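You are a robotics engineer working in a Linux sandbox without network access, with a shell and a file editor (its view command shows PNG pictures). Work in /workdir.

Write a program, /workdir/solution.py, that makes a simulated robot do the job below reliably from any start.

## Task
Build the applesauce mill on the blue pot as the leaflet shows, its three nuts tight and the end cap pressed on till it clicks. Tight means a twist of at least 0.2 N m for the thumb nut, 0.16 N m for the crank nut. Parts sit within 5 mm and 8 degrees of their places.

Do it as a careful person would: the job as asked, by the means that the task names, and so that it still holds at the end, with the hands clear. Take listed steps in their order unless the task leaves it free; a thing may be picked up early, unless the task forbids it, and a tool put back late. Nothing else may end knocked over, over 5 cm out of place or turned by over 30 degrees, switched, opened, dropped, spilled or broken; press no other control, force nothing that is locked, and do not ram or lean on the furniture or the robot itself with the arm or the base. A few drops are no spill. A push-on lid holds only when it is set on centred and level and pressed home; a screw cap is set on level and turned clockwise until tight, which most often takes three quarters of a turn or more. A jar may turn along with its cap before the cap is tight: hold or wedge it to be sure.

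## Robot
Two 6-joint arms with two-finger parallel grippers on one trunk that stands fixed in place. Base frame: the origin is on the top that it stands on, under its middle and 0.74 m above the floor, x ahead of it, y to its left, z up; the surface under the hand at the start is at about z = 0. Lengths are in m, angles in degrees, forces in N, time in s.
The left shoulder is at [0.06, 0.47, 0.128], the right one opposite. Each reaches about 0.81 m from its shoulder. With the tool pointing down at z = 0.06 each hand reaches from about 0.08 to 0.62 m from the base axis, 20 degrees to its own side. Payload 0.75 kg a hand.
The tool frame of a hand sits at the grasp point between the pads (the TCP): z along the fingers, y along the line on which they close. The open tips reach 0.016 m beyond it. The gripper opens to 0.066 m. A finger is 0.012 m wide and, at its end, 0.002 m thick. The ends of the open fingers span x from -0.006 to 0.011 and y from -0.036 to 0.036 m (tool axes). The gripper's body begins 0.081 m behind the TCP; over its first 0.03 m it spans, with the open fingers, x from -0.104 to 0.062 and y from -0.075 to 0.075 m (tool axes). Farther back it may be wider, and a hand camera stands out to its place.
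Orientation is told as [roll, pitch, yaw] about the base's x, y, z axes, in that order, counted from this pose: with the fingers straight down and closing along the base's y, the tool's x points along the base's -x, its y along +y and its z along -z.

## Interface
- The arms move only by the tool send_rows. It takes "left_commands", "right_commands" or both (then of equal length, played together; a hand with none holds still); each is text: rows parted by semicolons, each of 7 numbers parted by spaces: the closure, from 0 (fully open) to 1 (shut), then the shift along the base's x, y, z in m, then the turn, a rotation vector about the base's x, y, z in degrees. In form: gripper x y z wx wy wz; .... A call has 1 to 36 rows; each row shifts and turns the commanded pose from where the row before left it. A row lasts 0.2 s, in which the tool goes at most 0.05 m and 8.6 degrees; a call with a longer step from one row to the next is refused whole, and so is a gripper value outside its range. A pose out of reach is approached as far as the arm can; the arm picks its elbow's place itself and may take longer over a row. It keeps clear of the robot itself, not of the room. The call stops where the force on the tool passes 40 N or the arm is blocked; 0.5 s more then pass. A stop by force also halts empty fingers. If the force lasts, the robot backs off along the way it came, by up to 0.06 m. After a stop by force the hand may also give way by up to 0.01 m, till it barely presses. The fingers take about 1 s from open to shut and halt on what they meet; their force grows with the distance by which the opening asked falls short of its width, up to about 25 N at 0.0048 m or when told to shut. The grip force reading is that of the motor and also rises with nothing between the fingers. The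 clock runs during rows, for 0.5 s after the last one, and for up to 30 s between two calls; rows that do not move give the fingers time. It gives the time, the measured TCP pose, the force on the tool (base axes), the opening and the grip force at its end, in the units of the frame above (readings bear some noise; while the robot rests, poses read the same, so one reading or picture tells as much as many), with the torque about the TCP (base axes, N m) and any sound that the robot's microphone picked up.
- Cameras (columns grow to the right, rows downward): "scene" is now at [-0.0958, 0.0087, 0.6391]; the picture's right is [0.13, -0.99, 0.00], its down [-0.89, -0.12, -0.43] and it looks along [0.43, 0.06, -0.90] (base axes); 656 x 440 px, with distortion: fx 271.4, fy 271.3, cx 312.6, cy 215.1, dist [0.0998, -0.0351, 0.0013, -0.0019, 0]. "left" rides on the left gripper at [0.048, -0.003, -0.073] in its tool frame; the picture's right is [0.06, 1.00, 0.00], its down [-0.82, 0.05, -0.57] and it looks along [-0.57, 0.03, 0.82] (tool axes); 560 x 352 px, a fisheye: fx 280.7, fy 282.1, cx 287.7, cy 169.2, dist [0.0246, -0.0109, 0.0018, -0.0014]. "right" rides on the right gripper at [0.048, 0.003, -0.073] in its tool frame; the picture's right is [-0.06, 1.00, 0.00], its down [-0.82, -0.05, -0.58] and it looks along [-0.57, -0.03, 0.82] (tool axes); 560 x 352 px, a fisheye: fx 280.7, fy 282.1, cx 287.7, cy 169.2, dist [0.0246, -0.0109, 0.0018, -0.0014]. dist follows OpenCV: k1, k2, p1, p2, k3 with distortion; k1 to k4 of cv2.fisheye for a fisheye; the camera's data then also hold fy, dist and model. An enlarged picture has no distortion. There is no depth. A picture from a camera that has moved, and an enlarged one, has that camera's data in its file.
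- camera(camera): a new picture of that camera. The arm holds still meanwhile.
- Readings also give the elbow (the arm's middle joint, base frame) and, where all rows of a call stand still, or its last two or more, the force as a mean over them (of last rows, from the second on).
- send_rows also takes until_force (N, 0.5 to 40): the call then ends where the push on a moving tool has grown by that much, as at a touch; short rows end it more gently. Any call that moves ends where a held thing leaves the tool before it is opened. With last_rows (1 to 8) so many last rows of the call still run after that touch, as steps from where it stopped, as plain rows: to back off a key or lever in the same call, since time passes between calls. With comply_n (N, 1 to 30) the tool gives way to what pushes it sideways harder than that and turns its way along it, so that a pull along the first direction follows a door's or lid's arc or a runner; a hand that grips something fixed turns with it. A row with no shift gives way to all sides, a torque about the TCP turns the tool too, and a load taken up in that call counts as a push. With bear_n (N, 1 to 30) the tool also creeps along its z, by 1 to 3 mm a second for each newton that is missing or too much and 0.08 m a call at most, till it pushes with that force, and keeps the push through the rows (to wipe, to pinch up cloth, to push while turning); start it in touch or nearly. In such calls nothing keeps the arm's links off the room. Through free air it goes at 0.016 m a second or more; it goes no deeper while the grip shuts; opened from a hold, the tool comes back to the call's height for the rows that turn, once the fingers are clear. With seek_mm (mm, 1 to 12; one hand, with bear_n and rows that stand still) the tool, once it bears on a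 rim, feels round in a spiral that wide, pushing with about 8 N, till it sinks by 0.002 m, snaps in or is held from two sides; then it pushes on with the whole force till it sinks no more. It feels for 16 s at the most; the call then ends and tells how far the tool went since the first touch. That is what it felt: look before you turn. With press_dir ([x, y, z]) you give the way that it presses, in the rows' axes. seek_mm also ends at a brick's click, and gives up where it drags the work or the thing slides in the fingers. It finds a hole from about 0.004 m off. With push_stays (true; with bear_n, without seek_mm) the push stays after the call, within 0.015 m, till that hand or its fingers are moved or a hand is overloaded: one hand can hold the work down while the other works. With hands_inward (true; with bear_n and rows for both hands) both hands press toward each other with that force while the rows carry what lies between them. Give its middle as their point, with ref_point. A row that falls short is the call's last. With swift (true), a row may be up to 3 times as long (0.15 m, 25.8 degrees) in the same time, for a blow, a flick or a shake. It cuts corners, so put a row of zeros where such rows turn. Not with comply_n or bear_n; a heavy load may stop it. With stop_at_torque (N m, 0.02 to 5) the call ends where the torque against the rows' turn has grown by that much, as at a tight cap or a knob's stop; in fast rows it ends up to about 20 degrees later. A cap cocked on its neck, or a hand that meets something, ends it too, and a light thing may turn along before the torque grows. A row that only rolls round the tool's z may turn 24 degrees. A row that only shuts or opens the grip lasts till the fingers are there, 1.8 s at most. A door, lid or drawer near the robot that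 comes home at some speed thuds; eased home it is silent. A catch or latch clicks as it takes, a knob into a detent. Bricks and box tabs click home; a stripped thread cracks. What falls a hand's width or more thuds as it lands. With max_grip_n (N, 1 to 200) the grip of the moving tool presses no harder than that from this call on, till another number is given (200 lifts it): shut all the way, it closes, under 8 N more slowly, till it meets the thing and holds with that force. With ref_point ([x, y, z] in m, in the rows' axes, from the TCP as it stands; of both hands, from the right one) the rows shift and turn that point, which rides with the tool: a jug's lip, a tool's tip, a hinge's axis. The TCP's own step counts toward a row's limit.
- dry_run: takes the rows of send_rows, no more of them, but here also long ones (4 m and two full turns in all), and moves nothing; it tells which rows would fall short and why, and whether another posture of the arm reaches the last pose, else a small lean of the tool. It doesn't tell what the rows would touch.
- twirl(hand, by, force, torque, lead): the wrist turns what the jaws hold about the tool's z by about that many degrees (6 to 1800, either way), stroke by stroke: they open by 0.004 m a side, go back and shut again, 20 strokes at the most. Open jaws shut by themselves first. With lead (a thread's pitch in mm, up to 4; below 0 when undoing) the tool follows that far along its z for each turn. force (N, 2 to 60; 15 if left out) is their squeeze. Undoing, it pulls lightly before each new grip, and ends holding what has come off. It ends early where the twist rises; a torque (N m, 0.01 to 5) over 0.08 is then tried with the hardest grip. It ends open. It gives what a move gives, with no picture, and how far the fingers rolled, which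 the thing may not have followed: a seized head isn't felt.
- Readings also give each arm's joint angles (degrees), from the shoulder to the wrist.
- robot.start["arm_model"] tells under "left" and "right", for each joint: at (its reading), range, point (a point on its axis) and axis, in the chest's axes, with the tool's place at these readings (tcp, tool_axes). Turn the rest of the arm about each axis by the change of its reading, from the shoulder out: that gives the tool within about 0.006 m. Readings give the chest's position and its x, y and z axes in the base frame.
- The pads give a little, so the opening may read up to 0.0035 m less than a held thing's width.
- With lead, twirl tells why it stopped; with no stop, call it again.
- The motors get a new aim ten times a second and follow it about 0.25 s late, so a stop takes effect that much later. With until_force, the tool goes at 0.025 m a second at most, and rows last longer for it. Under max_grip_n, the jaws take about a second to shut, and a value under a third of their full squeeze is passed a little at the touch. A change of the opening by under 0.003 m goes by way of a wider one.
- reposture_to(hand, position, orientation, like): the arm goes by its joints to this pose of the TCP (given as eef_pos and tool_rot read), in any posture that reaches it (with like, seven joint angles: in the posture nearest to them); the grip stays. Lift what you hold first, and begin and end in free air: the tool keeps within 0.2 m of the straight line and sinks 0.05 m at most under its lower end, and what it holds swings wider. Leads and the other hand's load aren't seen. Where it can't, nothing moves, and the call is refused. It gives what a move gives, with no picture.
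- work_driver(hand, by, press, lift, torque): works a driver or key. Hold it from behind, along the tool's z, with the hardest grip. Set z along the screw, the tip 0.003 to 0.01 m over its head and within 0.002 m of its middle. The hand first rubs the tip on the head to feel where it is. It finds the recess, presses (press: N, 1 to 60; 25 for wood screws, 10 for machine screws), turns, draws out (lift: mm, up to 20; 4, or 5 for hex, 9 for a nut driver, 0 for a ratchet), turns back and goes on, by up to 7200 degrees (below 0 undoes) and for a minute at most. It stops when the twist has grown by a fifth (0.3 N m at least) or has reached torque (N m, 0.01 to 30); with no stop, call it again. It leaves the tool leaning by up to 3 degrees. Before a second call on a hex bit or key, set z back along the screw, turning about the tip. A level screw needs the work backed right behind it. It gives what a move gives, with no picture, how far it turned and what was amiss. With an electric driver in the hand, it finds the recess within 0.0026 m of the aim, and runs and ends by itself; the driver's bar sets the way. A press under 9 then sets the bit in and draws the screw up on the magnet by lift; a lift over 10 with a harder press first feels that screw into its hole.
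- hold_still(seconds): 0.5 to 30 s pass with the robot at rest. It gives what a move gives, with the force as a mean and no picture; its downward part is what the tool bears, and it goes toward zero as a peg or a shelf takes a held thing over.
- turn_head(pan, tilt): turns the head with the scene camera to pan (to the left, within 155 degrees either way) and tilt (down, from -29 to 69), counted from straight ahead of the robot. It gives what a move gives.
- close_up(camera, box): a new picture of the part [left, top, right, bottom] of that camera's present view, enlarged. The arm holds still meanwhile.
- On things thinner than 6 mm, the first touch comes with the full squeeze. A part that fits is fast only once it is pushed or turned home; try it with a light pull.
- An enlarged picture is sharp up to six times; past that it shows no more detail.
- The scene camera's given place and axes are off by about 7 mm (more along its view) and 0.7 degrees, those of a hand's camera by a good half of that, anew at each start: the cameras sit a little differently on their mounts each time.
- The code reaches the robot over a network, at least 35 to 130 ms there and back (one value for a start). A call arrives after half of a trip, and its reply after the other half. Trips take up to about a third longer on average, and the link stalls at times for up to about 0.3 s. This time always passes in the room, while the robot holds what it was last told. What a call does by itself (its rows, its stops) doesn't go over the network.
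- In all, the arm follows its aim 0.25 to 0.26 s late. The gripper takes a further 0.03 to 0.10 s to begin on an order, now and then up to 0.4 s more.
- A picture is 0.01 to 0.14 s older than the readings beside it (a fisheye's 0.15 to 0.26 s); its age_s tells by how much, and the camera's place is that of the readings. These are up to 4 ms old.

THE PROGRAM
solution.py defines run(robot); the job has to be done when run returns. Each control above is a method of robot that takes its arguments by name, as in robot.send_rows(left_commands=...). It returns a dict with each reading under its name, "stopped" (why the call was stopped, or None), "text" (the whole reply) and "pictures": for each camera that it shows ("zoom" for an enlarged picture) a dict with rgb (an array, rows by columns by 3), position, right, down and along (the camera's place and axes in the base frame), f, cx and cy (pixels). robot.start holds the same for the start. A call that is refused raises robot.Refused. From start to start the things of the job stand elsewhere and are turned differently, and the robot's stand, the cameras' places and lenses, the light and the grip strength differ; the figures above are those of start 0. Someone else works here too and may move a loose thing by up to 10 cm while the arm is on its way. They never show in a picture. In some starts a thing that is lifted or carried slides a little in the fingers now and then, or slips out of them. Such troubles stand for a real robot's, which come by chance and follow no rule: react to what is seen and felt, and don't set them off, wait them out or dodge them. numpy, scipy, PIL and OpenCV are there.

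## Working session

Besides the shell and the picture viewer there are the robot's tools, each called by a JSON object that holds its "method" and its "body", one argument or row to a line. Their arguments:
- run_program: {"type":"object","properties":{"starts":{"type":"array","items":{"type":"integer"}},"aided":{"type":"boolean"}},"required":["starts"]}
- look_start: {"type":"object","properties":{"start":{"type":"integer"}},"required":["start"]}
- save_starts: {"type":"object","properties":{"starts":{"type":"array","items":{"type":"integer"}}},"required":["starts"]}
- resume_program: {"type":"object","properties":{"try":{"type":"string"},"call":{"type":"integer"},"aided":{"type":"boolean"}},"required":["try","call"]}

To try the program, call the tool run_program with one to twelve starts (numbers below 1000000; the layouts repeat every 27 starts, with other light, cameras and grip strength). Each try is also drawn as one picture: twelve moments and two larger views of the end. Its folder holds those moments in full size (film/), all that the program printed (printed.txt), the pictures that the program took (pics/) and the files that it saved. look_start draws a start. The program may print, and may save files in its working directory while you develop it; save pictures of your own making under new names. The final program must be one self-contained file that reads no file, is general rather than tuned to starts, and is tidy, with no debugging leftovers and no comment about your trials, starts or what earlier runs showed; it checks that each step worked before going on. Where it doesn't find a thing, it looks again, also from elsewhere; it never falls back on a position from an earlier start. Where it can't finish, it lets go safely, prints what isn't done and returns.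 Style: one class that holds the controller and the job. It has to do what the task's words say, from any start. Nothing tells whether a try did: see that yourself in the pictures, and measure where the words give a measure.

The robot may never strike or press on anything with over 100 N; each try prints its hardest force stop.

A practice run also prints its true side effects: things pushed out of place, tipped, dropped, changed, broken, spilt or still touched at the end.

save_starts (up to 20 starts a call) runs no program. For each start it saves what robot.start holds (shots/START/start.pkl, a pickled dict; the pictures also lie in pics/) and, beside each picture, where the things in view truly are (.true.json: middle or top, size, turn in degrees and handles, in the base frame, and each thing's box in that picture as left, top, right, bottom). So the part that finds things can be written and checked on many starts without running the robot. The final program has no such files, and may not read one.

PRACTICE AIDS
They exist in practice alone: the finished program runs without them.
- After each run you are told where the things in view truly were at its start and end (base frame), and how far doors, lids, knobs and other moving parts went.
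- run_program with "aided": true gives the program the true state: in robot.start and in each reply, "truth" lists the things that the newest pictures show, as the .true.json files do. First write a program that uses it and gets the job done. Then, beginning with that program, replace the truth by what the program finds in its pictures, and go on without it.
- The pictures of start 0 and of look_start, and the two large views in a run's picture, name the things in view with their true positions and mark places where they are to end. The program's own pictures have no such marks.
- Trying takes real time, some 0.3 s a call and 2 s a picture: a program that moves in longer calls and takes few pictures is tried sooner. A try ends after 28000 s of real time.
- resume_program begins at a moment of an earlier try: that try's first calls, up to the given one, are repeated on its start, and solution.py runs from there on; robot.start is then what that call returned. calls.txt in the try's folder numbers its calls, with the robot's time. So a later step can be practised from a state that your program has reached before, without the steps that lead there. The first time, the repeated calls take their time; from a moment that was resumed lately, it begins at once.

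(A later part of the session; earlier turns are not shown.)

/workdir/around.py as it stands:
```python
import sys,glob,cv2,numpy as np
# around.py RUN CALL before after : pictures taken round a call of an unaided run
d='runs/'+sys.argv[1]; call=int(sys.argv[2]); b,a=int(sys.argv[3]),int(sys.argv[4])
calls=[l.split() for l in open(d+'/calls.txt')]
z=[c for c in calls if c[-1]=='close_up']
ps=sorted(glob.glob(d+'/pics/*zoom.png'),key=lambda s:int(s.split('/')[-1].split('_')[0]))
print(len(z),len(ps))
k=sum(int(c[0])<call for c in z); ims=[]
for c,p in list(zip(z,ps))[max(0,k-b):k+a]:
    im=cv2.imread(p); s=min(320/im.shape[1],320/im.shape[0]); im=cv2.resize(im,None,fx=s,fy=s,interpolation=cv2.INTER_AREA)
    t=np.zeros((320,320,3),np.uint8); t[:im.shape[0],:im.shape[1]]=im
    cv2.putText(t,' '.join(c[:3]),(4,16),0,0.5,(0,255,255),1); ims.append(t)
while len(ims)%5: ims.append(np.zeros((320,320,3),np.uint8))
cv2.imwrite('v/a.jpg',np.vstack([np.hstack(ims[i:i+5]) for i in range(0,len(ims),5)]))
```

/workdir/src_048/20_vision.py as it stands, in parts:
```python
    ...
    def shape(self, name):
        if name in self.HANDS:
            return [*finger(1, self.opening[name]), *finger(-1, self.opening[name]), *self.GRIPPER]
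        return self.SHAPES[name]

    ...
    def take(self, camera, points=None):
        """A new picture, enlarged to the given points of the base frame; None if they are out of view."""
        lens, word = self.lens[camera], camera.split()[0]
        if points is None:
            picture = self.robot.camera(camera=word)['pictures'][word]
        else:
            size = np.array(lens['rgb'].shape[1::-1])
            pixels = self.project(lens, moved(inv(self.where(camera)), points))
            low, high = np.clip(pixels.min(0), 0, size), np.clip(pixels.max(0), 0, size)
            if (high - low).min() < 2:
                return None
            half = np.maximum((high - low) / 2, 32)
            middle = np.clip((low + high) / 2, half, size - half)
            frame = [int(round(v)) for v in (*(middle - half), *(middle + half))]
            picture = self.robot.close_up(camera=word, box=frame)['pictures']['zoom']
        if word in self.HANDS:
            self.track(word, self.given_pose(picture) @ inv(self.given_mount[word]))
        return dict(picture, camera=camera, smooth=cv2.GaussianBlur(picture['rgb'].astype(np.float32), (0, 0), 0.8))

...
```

View /workdir/v/a.jpg

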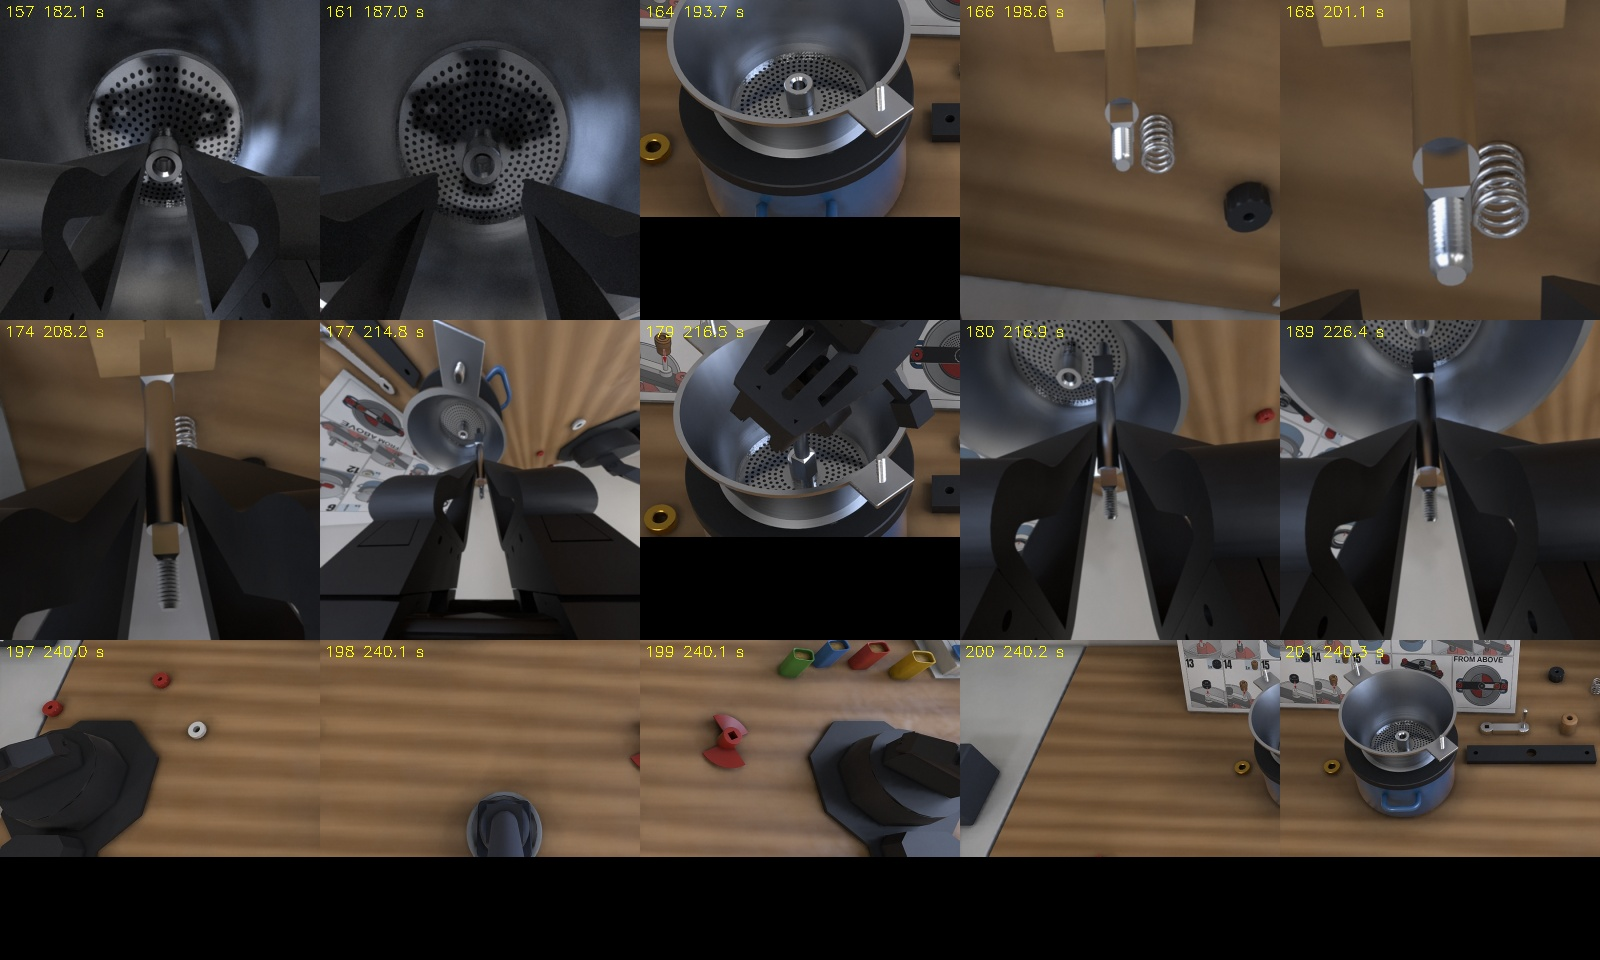

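View /workdir/runs/048_start372/film.png

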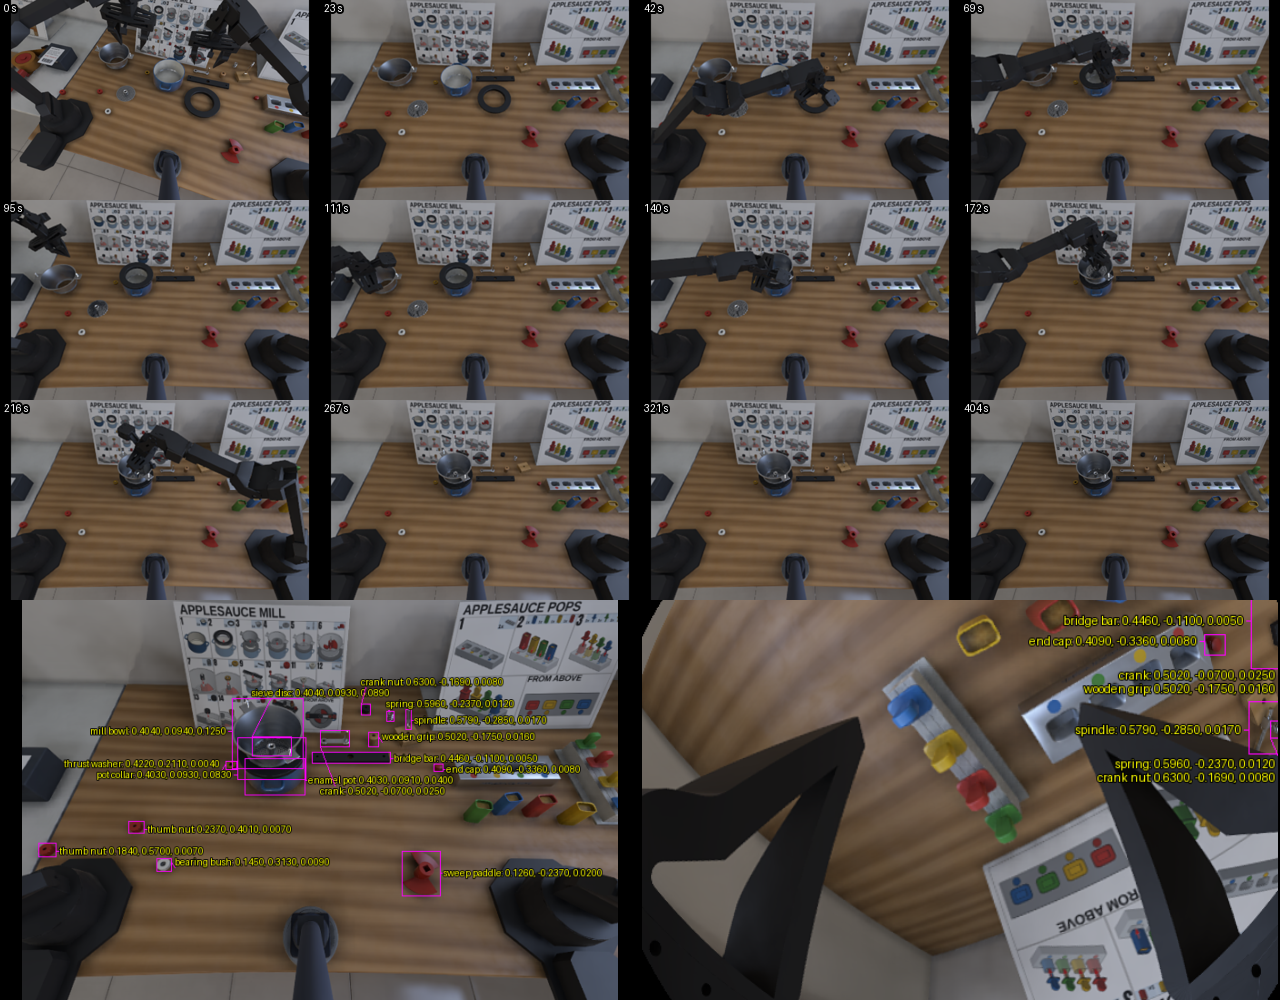

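```bash
cd /workdir && cat > pk.py <<'E'
import sys,glob,cv2,numpy as np
# pk.py RUN size call... : the close-ups of these calls
d='runs/'+sys.argv[1]; S=int(sys.argv[2]); want=list(map(int,sys.argv[3:]))
calls=[l.split() for l in open(d+'/calls.txt')]
z=[c for c in calls if c[-1]=='close_up']
ps=sorted(glob.glob(d+'/pics/*zoom.png'),key=lambda s:int(s.split('/')[-1].split('_')[0])); ims=[]
for c,p in zip(z,ps):
    if int(c[0]) in want:
        im=cv2.imread(p); s=min(S/im.shape[1],S/im.shape[0]); im=cv2.resize(im,None,fx=s,fy=s,interpolation=cv2.INTER_AREA)
        t=np.zeros((S,S,3),np.uint8); t[:im.shape[0],:im.shape[1]]=im
        cv2.putText(t,' '.join(c[:3]),(4,16),0,0.5,(0,255,255),1); ims.append(t)
n=1600//S
while len(ims)%n: ims.append(np.zeros((S,S,3),np.uint8))
cv2.imwrite('v/a.jpg',np.vstack([np.hstack(ims[i:i+n]) for i in range(0,len(ims),n)]))
E
python3 pk.py 048_start372 320 73 180 189 206 208 209 228 230 231 249 268 270 277 306 307 ; sed -n 204,212p runs/048_start372/calls.txt;  sed -n 262,280p runs/048_start372/calls.txt
```

```text
204 241.5 s close_up
205 248.4 s send_rows
206 248.4 s close_up
207 250.4 s send_rows
208 250.4 s close_up
209 250.7 s close_up
210 251.1 s close_up
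211 254.1 s close_up
212 255.8 s hold_still
262 321.2 s close_up
263 321.3 s close_up
264 323.3 s close_up
265 324.9 s close_up
266 334.9 s send_rows
267 337.4 s send_rows
268 337.5 s close_up
269 340.1 s send_rows
270 340.1 s close_up
271 341.3 s send_rows
272 342.5 s send_rows
273 343.5 s send_rows
274 344.5 s send_rows
275 345.4 s send_rows
276 347.4 s send_rows
277 349.0 s hold_still
278 349.7 s send_rows
279 351.3 s hold_still
280 352.3 s send_rows
```

View /workdir/v/a.jpg

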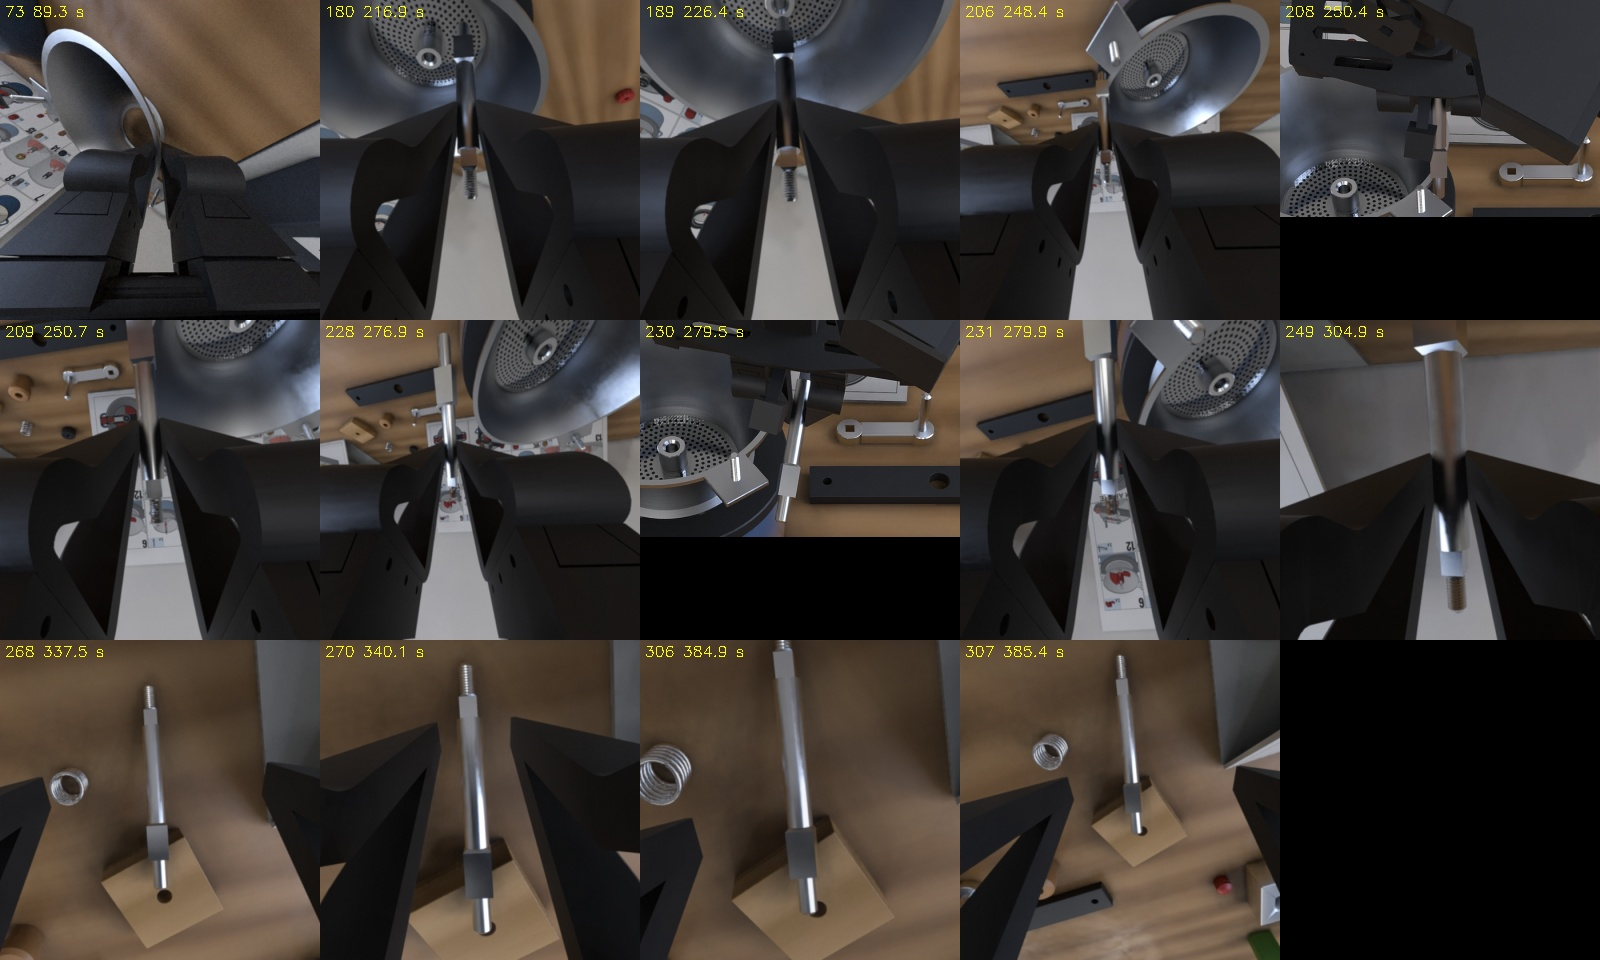

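```bash
cd /workdir && for r in 037 042 046 047 048; do echo "== $r"; grep -H "Setback" runs/${r}_start*/printed.txt | sed 's/runs\///; s/\/printed.txt//' | cut -c1-140; done; sed -n 95,293p src/00_head.py
```

```text
== 037
037_start270:Setback: the crank nut is not where it was.
037_start271:Setback: the bar is not between the fingers.
037_start272:Setback: the paddle is not where it was.
037_start274:Setback: the collar is not where it was.
037_start275:Setback: the collar is not where it was.
037_start275:Setback: the bar is not where it should be.
037_start277:Setback: the right arm was stopped: stopped in row 11 (right hand): the held thing left the tool; the commanded pose is now the
037_start277:Setback: the pot is not where it should be.
037_start280:Setback: the collar is not in the fingers.
037_start280:Setback: the left arm was stopped: stopped in row 10 (left hand): the held thing left the tool; the commanded pose is now the m
037_start281:Setback: the collar is not where it was.
037_start281:Setback: the first thumb nut is not between the fingers.
== 042
== 046
046_start348:Setback: the cap is not where it was.
046_start350:Setback: the sieve is not where it was.
046_start350:Setback: the left arm was stopped: stopped in row 7 (left hand): the held thing left the tool; the commanded pose is now the me
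046_start351:Setback: the collar is not where it was.
046_start352:Setback: the crank does not turn.
046_start353:Setback: the crank has tipped in the fingers.
046_start354:Setback: the spring is not where it was.
046_start354:Setback: the left arm was stopped: stopped in row 7 (left hand): the held thing left the tool; the commanded pose is now the me
046_start359:Setback: the first thumb nut is not where it was.
== 047
== 048
048_start372:Setback: the left arm was stopped: stopped in row 9 (left hand): the held thing left the tool; the commanded pose is now the me
048_start372:Setback: the hand cannot reach the seat as it holds the spindle.
048_start372:Setback: the hand cannot reach the seat as it holds the spindle.
048_start372:Setback: the hand cannot reach the seat as it holds the spindle.
048_start372:Setback: the spindle is not in the fingers.
048_start372:Setback: the left arm was stopped: stopped in row 1 (right hand): the held thing left the tool; the commanded pose is now the m
048_start372:Setback: the spindle is not where it was.
048_start374:Setback: the hand cannot reach the seat as it holds the spindle.
048_start374:Setback: the paddle is not where it was.
048_start375:Setback: the first thumb nut is not where it was.
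048_start376:Setback: the paddle is not where it was.
048_start377:Setback: the collar does not sit right.
048_start380:Setback: the spring is not where it was.
048_start380:Setback: the hand cannot reach the seat as it holds the spring.
048_start381:Setback: the collar does not sit right.
048_start381:Setback: the bar is not where it was.
def wire(points):
    """Edges without a body."""
    return 'wire', np.array(points, float) * MM, None


def hull(points):
    """A convex body without edges."""
    points = np.array(points, float) * MM
    return 'hull', points, np.unique(ConvexHull(points).equations.round(7), axis=0)


def block(x0, x1, y, z0, z1):
    return hull(list(itertools.product((x0, x1), (-y, y), (z0, z1))))


def ring(radius, z, x=0):
    a = np.linspace(0, 2 * np.pi, 33)
    return wire(np.c_[x + radius * np.cos(a), radius * np.sin(a), z + 0 * a])


def bore(radius, depth, x=0):
    """The edges of a hole through a plate."""
    upper = ring(radius, depth, x)
    return [upper, ('wire', upper[1], (x * MM, radius * MM, depth * MM))]


def oblong(x0, x1, y, z):
    return wire([(x0, -y, z), (x1, -y, z), (x1, y, z), (x0, y, z), (x0, -y, z)])


def box(x0, x1, y, z0, z1):
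    posts = [wire([(x, side, z0), (x, side, z1)]) for x in (x0, x1) for side in (-y, y)]
    return [block(x0, x1, y, z0, z1), oblong(x0, x1, y, z0), oblong(x0, x1, y, z1), *posts]


def pot_handle(s):
    legs = [wire([(s * 78, y, 64), (s * 93, y, 64)]) for y in (-26.9, -19.1, 19.1, 26.9)]
    bow = [wire([(s * x, -16, 64), (s * x, 16, 64)]) for x in (96.2, 104)]
    return [*legs, *bow, block(s * 78, s * 104, 26, 60, 64)]


def bowl_lug(s):
    stud = lathe((0, 80), (2.8, 80), (2.8, 100), (2.2, 101), (0, 101), x=s * 90)
    edge = wire([(s * 78, -16, 80), (s * 104, -16, 80), (s * 104, 16, 80), (s * 78, 16, 80)])
    return [block(s * 77, s * 104, 16, 76.5, 80), block(s * 77, s * 81, 16, 79, 80.6), edge, stud]


def paddle_blade(s):
    a = np.radians(np.r_[0, np.linspace(0, 90, 13), 90])
    r = np.r_[14.3, [45.2] * 13, 14.3]
    edge = np.c_[s * r * np.cos(a), s * r * np.sin(a), 2.9 + 16.8 * a / a[-1]]
    slices = [np.vstack([edge[i:i + 4], edge[[i, i + 3]] * (0.3, 0.3, 1)]) for i in (1, 4, 7, 10)]
    return [wire(edge), *[hull(np.vstack([p - (0, 0, 0.8), p - (0, 0, 2.5)])) for p in slices]]


def board():
    return [wire([(0, 210, 2), (153, 210, 265), (153, -210, 265), (0, -210, 2), (0, 210, 2)]),
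            hull([(x, y, z) for x, z in ((1, 0), (154, 265), (193, 0)) for y in (-209, 209)])]


def arm_base():
    """The foot of an arm. Parts may lie partly under its plate, which therefore only screens the view."""
    angles = np.radians(np.arange(22.5, 360, 45))
    plate = hull([(112 * np.cos(a), 112 * np.sin(a), z) for a in angles for z in (0, 8.5)])
    return [lathe((0, 0), (92, 0), (92, 5), (76, 6), (72, 75), (48, 76), (48, 150), (0, 150)), ('screen', *plate[1:])]


def finger(s, opening):
    def placed(points):
        return [(x, s * (opening / MM / 2 + y), z) for x, y, z in points]

    edge = [(16.6, 20, -25), (8.6, 1.6, 16), (8.6, -0.1, 16), (-1.4, -0.1, 16), (-20, 5.1, -35)]
    tip = edge + [(-1.4, 1.6, 16), (-17, 20, -25), (18.5, 5.1, -35)]
    root = [(x, y, z) for x in (-21, 20) for y, z in ((5, -35), (21, -25), (33, -38), (33, -81), (8, -81))]
    return [wire(placed(edge)), hull(placed(tip)), hull(placed(root))]


class MillBuilder:
    """The controller and the job."""

    SHAPES = {
        'pot': [lathe((0, 0), (74, 0), (77, 3.2), (77, 79.7), (73.5, 79.7), (0, 5)),
                *pot_handle(1), *pot_handle(-1)],
        'collar': [lathe((53.7, 0), (71, 0), (71, 6.3), (82.1, 6.3), (82.1, 17.8), (53.7, 17.8))],
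        'bowl': [lathe((41.1, 0), (53.4, 0), (53.4, 18), (60, 18), (60, 20.2), (54.8, 20.2), (78, 77), (79.3, 77),
                       (79.3, 80), (75, 80), (49.3, 13), (49.3, 4), (41.1, 4)), *bowl_lug(1), *bowl_lug(-1)],
        'sieve': [lathe((0, 0), (47.5, 0), (47.5, 2.4), (9.9, 2.4), (9.9, 21.7), (6.1, 21.7), (4.4, 19.6), (4.4, 4),
                        (0, 4))],
        'holder': box(-28, 28, 28, 0, 20),
        'finished mill': [lathe((0, 0), (100, 0), (100, 175), (0, 200))],
        'left base': arm_base(),
        'right base': arm_base(),
        'mast': [lathe((0, 0), (55, 0), (55, 45), (42, 45), (42, 95), (0, 95)),
                 hull([(x - 0.25 * z, y, 95 + z) for x in (-18, 18) for y in (-18, 18) for z in (0, 480)])],
        'leaflet': board(),
        'other leaflet': board(),
        'spindle': [lathe((0, 0), (2.5, 0), (4, 1.5), (4, 15), (0, 15)), *box(-5.5, 5.5, 5.5, 15, 35.8),
                    lathe((0, 36), (5, 36), (5, 89.3), (0, 89.3)), *box(-3.4, 3.4, 3.4, 89.3, 96.3),
                    lathe((0, 97.3), (2.8, 97.3), (2.8, 107.8), (1.9, 109), (0, 109))],
        'paddle': [lathe((0, 0), (14.3, 0), (14.3, 39.9), (0, 39.9)), oblong(-6, 6, 6, 40.01), *paddle_blade(1),
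                   *paddle_blade(-1)],
        'spring': [lathe((6.9, 1), (8.55, 1), (8.55, 21.8), (6.9, 21.8))],
        'washer': [lathe((5.7, 0), (13, 0), (13, 6.5), (12.5, 7), (6.4, 7), (5.7, 6))],
        'bar': [*box(-104, 104, 16, 0, 10), *bore(3.6, 10, 90), *bore(3.6, 10, -90), *bore(8.3, 10)],
        'first thumb nut': [lathe((3.3, 0), (12.4, 0), (12.15, 14), (3.3, 14))],
        'second thumb nut': [lathe((3.3, 0), (12.4, 0), (12.15, 14), (3.3, 14))],
        'bush': [lathe((5.3, 0), (7.9, 0), (7.9, 9.5), (13, 9.5), (13, 17.5), (12.6, 18), (6.1, 18), (5.3, 17.2))],
        'crank': [lathe((0, 0), (11, 0), (11, 9.1), (0, 9.1)), oblong(-3.7, 3.7, 3.7, 9.11), block(8, 53, 7.7, 0, 9.2),
                  *[wire([(8, y, z), (52, y, z)]) for y in (-7.7, 7.7) for z in (0, 9.1)],
                  lathe((0, 0), (11, 0), (11, 8.8), (4, 8.8), (4, 47.9), (2, 50), (0, 50), x=60)],
        'crank nut': [lathe((3.2, 0), (13.2, 0), (13.1, 15), (3.2, 15))],
        'grip': [lathe((4.6, 0), (11.3, 0), (11.3, 8.8), (13.5, 19.8), (13.5, 28), (11, 31), (5.4, 31), (4.6, 30.3))],
        'cap': [lathe((0, 0), (9, 0), (9, 12.9), (6, 15.1), (4, 15.8), (0, 16))],
    }
    # The leaflet's steps, in their order.
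    PARTS = {
        'collar': Part('pot', (0, 0, 73.5), 6, 0, (12,), 28.6),
        'bowl': Part('collar', (0, 0, 0), 18, 180, (55,), 3),
        'sieve': Part('bowl', (0, 0, 4), 10, 0, (11,), 19.8),
        'spindle': Part('sieve', (0, 0, 6), 16, 90, (72, 84), 10),
        'paddle': Part('spindle', (0, 0, -2), 111, 180, (30,), 28.6),
        'spring': Part('spindle', (0, 0, 38), 71, 0, (13,), 18),
        'washer': Part('spindle', (0, 0, 61), 48, 0, (5,), 26),
        'bar': Part('bowl', (0, 0, 80), 39, 180, (5.5,), 32),
        'first thumb nut': Part('bowl', (90, 0, 90), 11, 0, (7,), 24.5),
        'second thumb nut': Part('bowl', (-90, 0, 90), 11, 0, (7,), 24.5),
        'bush': Part('spindle', (0, 0, 70.5), 39, 0, (15,), 26),
        'crank': Part('spindle', (0, 0, 89), 20, 360, (5.5,), 15.6),
        'crank nut': Part('spindle', (0, 0, 98.6), 11, 0, (8,), 26.2),
        'grip': Part('crank', (60, 0, 9), 41, 0, (23,), 27),
        'cap': Part('crank', (60, 0, 41), 9, 0, (7,), 18),
    }
    TORQUES = {'first thumb nut': 0.2, 'second thumb nut': 0.2, 'crank nut': 0.16}
    # The crank nut needs more to spare, since it also rubs on the crank.
    SPARE_TORQUES = {'first thumb nut': 0.07, 'second thumb nut': 0.07, 'crank nut': 0.14}
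    # The turn back that brings the spindle's square to the middle of its play in the crank after tightening.
    CRANK_PLAY = 25
    # How far the tightening of the crank nut drags the bowl round, clockwise.
    BOWL_DRAG = 2
    # A nut starts so many mm, and as many turns, above its seat.
    THREAD = 6
    # The leans with which a part that has fallen over comes to rest.
    TOPPLED = {'spindle': (90, 102, 107), 'spring': (90,), 'first thumb nut': (90,), 'second thumb nut': (90,),
               'bush': (62, 90, 180), 'crank': (92, -92), 'crank nut': (90,), 'grip': (84,), 'cap': (90,)}
    # What is looked for, the plainest things first.
    SOUGHT = ('leaflet', 'other leaflet', 'bowl', 'pot', 'collar', 'sieve', 'bar', 'paddle', 'holder',
              'first thumb nut', 'second thumb nut', 'washer', 'bush', 'crank nut', 'grip', 'cap', 'crank', 'spring')
    # Log lightness against the picture, log red over green and log blue over green; then how much each may vary.
    COLOURS = {
        ('paddle', 'first thumb nut', 'second thumb nut', 'cap'): ((-0.3, 0.85, -0.08), (0.6, 0.25, 0.15)),
        ('washer',): ((-0.5, 0.24, -0.9), (0.7, 0.15, 0.25)),
        ('collar', 'bar', 'crank nut'): ((-0.65, -0.06, 0.08), (0.45, 0.12, 0.15)),
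        ('bush', 'leaflet', 'other leaflet'): ((0.55, 0, 0), (0.35, 0.12, 0.15)),
        ('grip', 'holder'): ((0, 0.22, -0.28), (0.5, 0.18, 0.24)),
        ('pot', 'bowl', 'sieve', 'spindle', 'spring', 'crank'): ((0, 0.05, -0.05), (0.5, 0.15, 0.2)),
    }
    # The gripper's rail, its camera, its motor and the housing on its far side.
    GRIPPER = [block(-24, 22, 76, -112, -81), block(42, 64, 11, -92, -72), block(-28, 28, 28, -225, -112),
               block(-106, -24, 24, -145, -90)]
    HANDS = ('left', 'right')
    UPPER_ARM, FOREARM, WRIST = 0.30594, 0.3, 0.1997
    JOINT_RANGE = np.array([(-165, 165), (-45, 76), (14, 160), (-150, 150), (15, 123), (-168, 168)])
    JOINT_STOPS = JOINT_RANGE[:, 1] + (8, 4, 5, 20, 2, 6)
    JOINT_ERRORS = (1.5, 1.5, 1.5, 2.5, 1.5, 2.5, 0.5, 0.5, 0.5)
    WIDEST = 0.066
    DOWN = pose((0, 180, 0))
    PAD = np.array([0.002, 0, 0.012])
    TILTS = (0, 15, 30, 45, 60, -15, -30, -40)
    TABLE = np.array([(-0.03, -0.58), (0.74, 0.62)])
    MAP, CELL, MAP_CORNER = (330, 500), 0.004, np.array([-0.4, -1.0])

    def __init__(self, robot):
        start = robot.start
        self.robot, self.random = robot, np.random.default_rng(0)
        self.parent, self.local, self.slot, self.errors, self.cov = {}, {}, {}, {}, np.zeros((0, 0))
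        self.lens = {word + ' camera': picture for word, picture in start['pictures'].items()}
        self.shoulder = {h: np.add(start['chest position'], start['arm_model'][h]['point'][1]) for h in self.HANDS}
        self.read = {h: self.reading(start, h) for h in self.HANDS}
        self.aim = {h: self.posture(h, self.read[h]) for h in self.HANDS}
        self.droop = {h: np.zeros(6) for h in self.HANDS}
        self.closure = {h: 0.0 for h in self.HANDS}
        self.opening = {h: start[h + '_opening'] for h in self.HANDS}
        self.joints = {h: start[h + '_joint angles'] for h in self.HANDS}
        self.given_mount = {h: inv(self.read[h]) @ self.given_pose(start['pictures'][h]) for h in self.HANDS}
        self.skins = {name: self.skin(shape, 0.003) for name, shape in self.SHAPES.items()}
        self.body = self.skin(self.GRIPPER, 0.012)
        self.finger = self.skin(finger(1, 0), 0.006)
        self.unknown, self.wall = np.zeros(self.MAP, np.float32), np.inf
        self.first_tiles, self.tiles, self.home = [], [], {}
        self.origin, self.grasp, self.misses, self.bumps, self.setbacks = {}, {}, [], [], 0
        self.thread, self.clicked = dict.fromkeys(self.TORQUES, self.THREAD), False
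        self.add_frame('mast', None, np.eye(4), spread(0, 0))
        for hand in self.HANDS:
            self.add_frame(hand + ' base', None, shift(*self.shoulder[hand][:2]), spread(0, 0))
            self.errors[hand + ' arm'] = np.zeros(9)
            self.add_frame(hand + ' arm', None, self.read[hand], np.diag(np.radians(self.JOINT_ERRORS) ** 2))
            self.add_frame(hand, hand + ' arm', np.eye(4), spread(0.8, 0.2))
            self.add_frame(hand + ' camera', hand, self.given_mount[hand], spread(5, 0.4))
grep: runs/042_start*/printed.txt: No such file or directory
```

```bash
cd /workdir && cat src/30_motion.py src/10_filter.py; for s in 374 380 377 381; do echo $s; grep hold_still runs/048_start$s/calls.txt; done
```

```text
    # ---- Motion ----

    @staticmethod
    def reading(reply, hand):
        turn = Rotation.from_euler('xyz', reply[hand + '_tool_rot'], degrees=True).as_rotvec(degrees=True)
        return pose(turn, reply[hand + '_eef_pos']) @ pose((0, 180, 0))

    def note(self, reply):
        for hand in self.HANDS:
            self.track(hand, self.reading(reply, hand))
            self.opening[hand], self.joints[hand] = reply[hand + '_opening'], reply[hand + '_joint angles']
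        heard = str(reply.get('heard'))
        self.clicked = (self.clicked or 'snap' in heard or 'click' in heard) and 'pop' not in heard
        return reply

    def reset_aim(self, hand):
        """Gives the arm its aim outright, so that it is known exactly; rows only ever change it."""
        tool = self.links(hand, self.aim[hand])[3]
        turn = Rotation.from_matrix((tool @ self.DOWN)[:3, :3]).as_euler('xyz', degrees=True)
        self.note(self.robot.reposture_to(hand=hand, position=tool[:3, 3].tolist(), orientation=turn.tolist(),
                                          like=self.joints[hand]))

    def slack(self, posture):
        """How far each joint's aim has to lead against gravity, and how much farther till friction lets it follow."""
        reach = np.sin(np.radians(np.cumsum(posture[[1, 2, 4]]))) @ (self.UPPER_ARM, self.FOREARM, self.WRIST / 3)
        return (np.array([0, 0.28 - 3.4 * reach, -0.4, 0, 0, 0]),
                np.array([0.16, 0.25 + 1.6 * reach, 0.4, 0.12, 0.15, 0.1]))

    def lead(self, hand):
        """How far each joint's aim is ahead of the joint; beyond the joint's play, this tells of a contact."""
        posture = self.posture(hand, self.read[hand])
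        return self.aim[hand] - self.droop[hand] - self.slack(posture)[0] - posture

    def relax(self, hand):
        self.send(hand, [self.aim[hand] - self.lead(hand)], rest=1)

    @staticmethod
    def row(closure, step):
        return ' '.join(f'{v:.5f}' for v in (closure, *step))

    def send(self, hand, aims, rest=2):
        """Leads the arm's aim through these postures, in rows of a permitted length."""
        steps = []
        for a, b in zip([self.aim[hand], *aims], aims):
            for count in itertools.count(1):
                tools = [self.links(hand, posture)[3] for posture in np.linspace(a, b, count + 1)]
                pieces = [step_between(*pair) for pair in zip(tools, tools[1:])]
                if all(norm(piece[:3]) < 0.045 and norm(piece[3:]) < 8.4 for piece in pieces):
                    break
            steps += pieces
            self.aim[hand] = b
        return self.play(hand, steps + [np.zeros(6)] * rest)

    def roll(self, hand, angle, pace):
        """Turns the last joint alone, clockwise as seen from the wrist. Gives the torque against that."""
        count, axis = int(abs(angle) / pace) + 1, self.links(hand, self.aim[hand])[3][:3, 2]
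        self.aim[hand] = self.aim[hand] + (0, 0, 0, 0, 0, angle)
        reply = self.play(hand, [np.r_[0, 0, 0, axis * angle / count]] * count)
        return -self.read[hand][:3, 2] @ reply[hand + '_ft_torque']

    def play(self, hand, steps):
        rows = [self.row(self.closure[hand], step) for step in steps]
        for first in range(0, len(rows), 36):
            reply = self.note(self.robot.send_rows(**{hand + '_commands': ';'.join(rows[first:first + 36])}))
            if reply['stopped']:
                if 'force' in reply['stopped'] or 'blocked' in reply['stopped']:
                    self.bumps.append(self.where(hand))
                raise Mishap(f"the {hand} arm was stopped: {reply['stopped']}")
        return reply

    def follow(self, hand, tools, free=True, rest=2):
        """Takes the hand through these true poses, leading each joint by its play. Free moves teach the droop."""
        last, lead, aims = self.posture(hand, self.read[hand]), self.lead(hand), []
        for tool in tools:
            posture = np.minimum(self.posture(hand, self.as_read(hand, tool)), self.JOINT_STOPS)
            sag, play = self.slack(posture)
            lead = np.clip(lead + 4 * (posture - last), -play, play)
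            aims.append(posture + self.droop[hand] + sag + lead)
            last = posture
        reply = self.send(hand, aims, rest)
        lead, play = self.lead(hand), self.slack(last)[1]
        if abs(lead).max() > 9:
            raise Mishap(f'the {hand} arm falls short of its goal')
        if free:
            self.droop[hand] += lead - np.clip(lead, -play, play)
        return reply
    # ---- Kinematics. A posture is six angles: swivel, shoulder, elbow, forearm roll, wrist bend and tool roll. ----

    def links(self, hand, posture):
        """The frames at the shoulder, the elbow, the wrist and the tool."""
        swivel, shoulder, elbow, roll, bend, tool_roll = posture
        frames = [pose((0, 0, swivel), self.shoulder[hand]) @ pose((0, shoulder, 0))]
        frames.append(frames[0] @ pose((0, elbow, 0), (0, 0, self.UPPER_ARM)))
        frames.append(frames[1] @ pose((0, 0, roll), (0, 0, self.FOREARM)) @ pose((0, bend, 0)))
        frames.append(frames[2] @ pose((0, 0, tool_roll), (0, 0, self.WRIST)))
        return frames

    def posture(self, hand, tool):
        """The elbow-up posture for a tool pose; out of reach, its elbow is straight."""
        a, b = self.UPPER_ARM, self.FOREARM
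        wrist = tool[:3, 3] - self.WRIST * tool[:3, 2] - self.shoulder[hand]
        elbow = np.arccos(np.clip((wrist @ wrist - a * a - b * b) / (2 * a * b), -1, 1))
        shoulder = np.arccos(wrist[2] / norm(wrist)) - np.arctan2(b * np.sin(elbow), a + b * np.cos(elbow))
        shoulder, elbow = np.degrees([shoulder, elbow])
        rest = inv(spin(bearing(wrist)) @ pose((0, shoulder + elbow, 0))) @ tool
        roll, tool_roll = bearing(rest[:2, 2]), bearing(rest[2, :2] * (-1, 1))
        return np.array([bearing(wrist), shoulder, elbow, roll, lean(rest), tool_roll])

    def joint_room(self, posture):
        """How far each joint is from the nearer end of its range."""
        return np.minimum(posture - self.JOINT_RANGE[:, 0], self.JOINT_RANGE[:, 1] - posture)

    def true_tool(self, hand, read, errors):
        """The tool's pose for a read one, given six joint offsets and three sags in radians."""
        posture = self.posture(hand, read)
        sag = np.sin(np.radians(np.cumsum(posture[[1, 2, 4]]))) * errors[6:]
        return self.links(hand, posture + np.degrees(errors[:6] + [0, sag[0], sag[1], 0, sag[2], 0]))[3]

    def as_read(self, hand, tool):
        """What the robot would read with the hand truly at this pose."""
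        goal, read = tool @ inv(self.local[hand]), tool
        for _ in range(4):
            read = self.links(hand, self.posture(hand, read))[3]
            read = read @ inv(self.true_tool(hand, read, self.errors[hand + ' arm'])) @ goal
        return read

    # ---- The filter: a tree of frames, each with an uncertain pose in its parent. None is the base frame. ----

    def add_frame(self, name, parent, local, covariance):
        """Adds a frame, or forgets all that was known of it."""
        if name not in self.slot:
            self.slot[name] = slice(len(self.cov), len(self.cov) + len(covariance))
            self.cov = np.pad(self.cov, (0, len(covariance)))
        slot = self.slot[name]
        self.parent[name], self.local[name] = parent, local
        self.cov[slot, :] = self.cov[:, slot] = 0
        self.cov[slot, slot] = covariance

    def chain(self, name):
        return [name] + self.chain(self.parent[name]) if name else []

    def where(self, name, within=None):
        result = np.eye(4)
        for frame in self.chain(name):
            result = self.local[frame] @ result
        return inv(self.where(within)) @ result if within else result

    def sensitivity(self, name, within):
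        """How a frame's pose within another one changes with the state, in its own axes."""
        result, here = np.zeros((6, len(self.cov))), inv(self.where(name))
        for sign, start in ((1, name), (-1, within)):
            for frame in self.chain(start):
                effect = sign * adjoint(here @ self.where(frame))
                if frame in self.errors:
                    hand, back = frame.split()[0], inv(self.local[frame])
                    nudged = [self.true_tool(hand, self.read[hand], self.errors[frame] + e) for e in 1e-5 * np.eye(9)]
                    effect = effect @ np.array([untwist(back @ T) / 1e-5 for T in nudged]).T
                result[:, self.slot[frame]] += effect
        return result

    def doubt(self, name, within):
        J = self.sensitivity(name, within)
        return J @ self.cov @ J.T + spread(0.02, 0.02)

    def learn(self, name, within, information, pull):
        """Takes in a measurement of one frame within another, given in information form."""
        J = self.sensitivity(name, within)
        gain = self.cov @ J.T @ inv(np.eye(6) + information @ J @ self.cov @ J.T)
        change = gain @ pull
        self.cov = self.cov - gain @ information @ J @ self.cov
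        self.cov = (self.cov + self.cov.T) / 2
        for frame in self.local:
            if frame in self.errors:
                hand = frame.split()[0]
                self.errors[frame] = self.errors[frame] + change[self.slot[frame]]
                self.local[frame] = self.true_tool(hand, self.read[hand], self.errors[frame])
            else:
                self.local[frame] = self.local[frame] @ twist(change[self.slot[frame]])

    def loosen(self, name, covariance, pivot=np.eye(4)):
        """Allows for an unknown motion about a pivot, which is given in the frame itself."""
        self.cov[self.slot[name], self.slot[name]] += adjoint(pivot) @ covariance @ adjoint(pivot).T

    def attach(self, name, parent):
        """From now on the frame moves with another parent."""
        change = np.eye(len(self.cov))
        change[self.slot[name]] = self.sensitivity(name, parent)
        self.local[name], self.parent[name] = self.where(name, parent), parent
        self.cov = change @ self.cov @ change.T

    def track(self, hand, read):
        """Follows a new reading. The hand's small error beyond the joint model fades as the arm moves on."""
        step = step_between(self.read[hand], read)
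        kept = np.exp(-(norm(step[:3]) + 0.003 * norm(step[3:]) + 0.002) / 0.2)
        slot = self.slot[hand]
        self.cov[slot, :] *= kept
        self.cov[:, slot] *= kept
        self.cov[slot, slot] += (1 - kept ** 2) * spread(0.8, 0.2)
        self.local[hand] = twist(kept * untwist(self.local[hand]))
        self.read[hand] = read
        self.local[hand + ' arm'] = self.true_tool(hand, read, self.errors[hand + ' arm'])

374
146 209.1 s hold_still
188 281.7 s hold_still
380
244 353.1 s hold_still
282 394.7 s hold_still
377
64 81.2 s hold_still
381
66 78.7 s hold_still
406 541.2 s hold_still
```

```bash
cd /workdir && python3 around.py 048_start374 146 5 0 >/dev/null; cp v/a.jpg v/a1.jpg; python3 around.py 048_start380 282 5 0 >/dev/null; cp v/a.jpg v/a2.jpg; python3 around.py 048_start377 64 5 0 >/dev/null; cp v/a.jpg v/a3.jpg; python3 around.py 048_start381 66 5 0 >/dev/null; cp v/a.jpg v/a4.jpg; python3 -c "
import cv2,numpy as np
cv2.imwrite('v/a.jpg',np.vstack([cv2.imread(f'v/a{i}.jpg') for i in (1,2,3,4)]))"; sed -n 130,146p runs/048_start374/calls.txt | tr '\n' ';'; echo; sed -n 268,282p runs/048_start380/calls.txt | tr '\n' ';'
```

```text
130 177.6 s send_rows;131 179.4 s send_rows;132 180.4 s send_rows;133 181.4 s send_rows;134 182.4 s send_rows;135 184.5 s send_rows;136 184.6 s close_up;137 185.0 s close_up;138 190.7 s send_rows;139 198.7 s send_rows;140 201.1 s send_rows;141 201.3 s close_up;142 201.6 s close_up;143 206.7 s send_rows;144 206.8 s close_up;145 207.2 s close_up;146 209.1 s hold_still;
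268 376.8 s send_rows;269 376.9 s close_up;270 379.1 s send_rows;271 379.1 s close_up;272 380.4 s send_rows;273 381.6 s send_rows;274 382.5 s send_rows;275 384.5 s send_rows;276 384.6 s close_up;277 390.8 s send_rows;278 390.8 s close_up;279 392.5 s send_rows;280 392.6 s close_up;281 392.9 s close_up;282 394.7 s hold_still;
```

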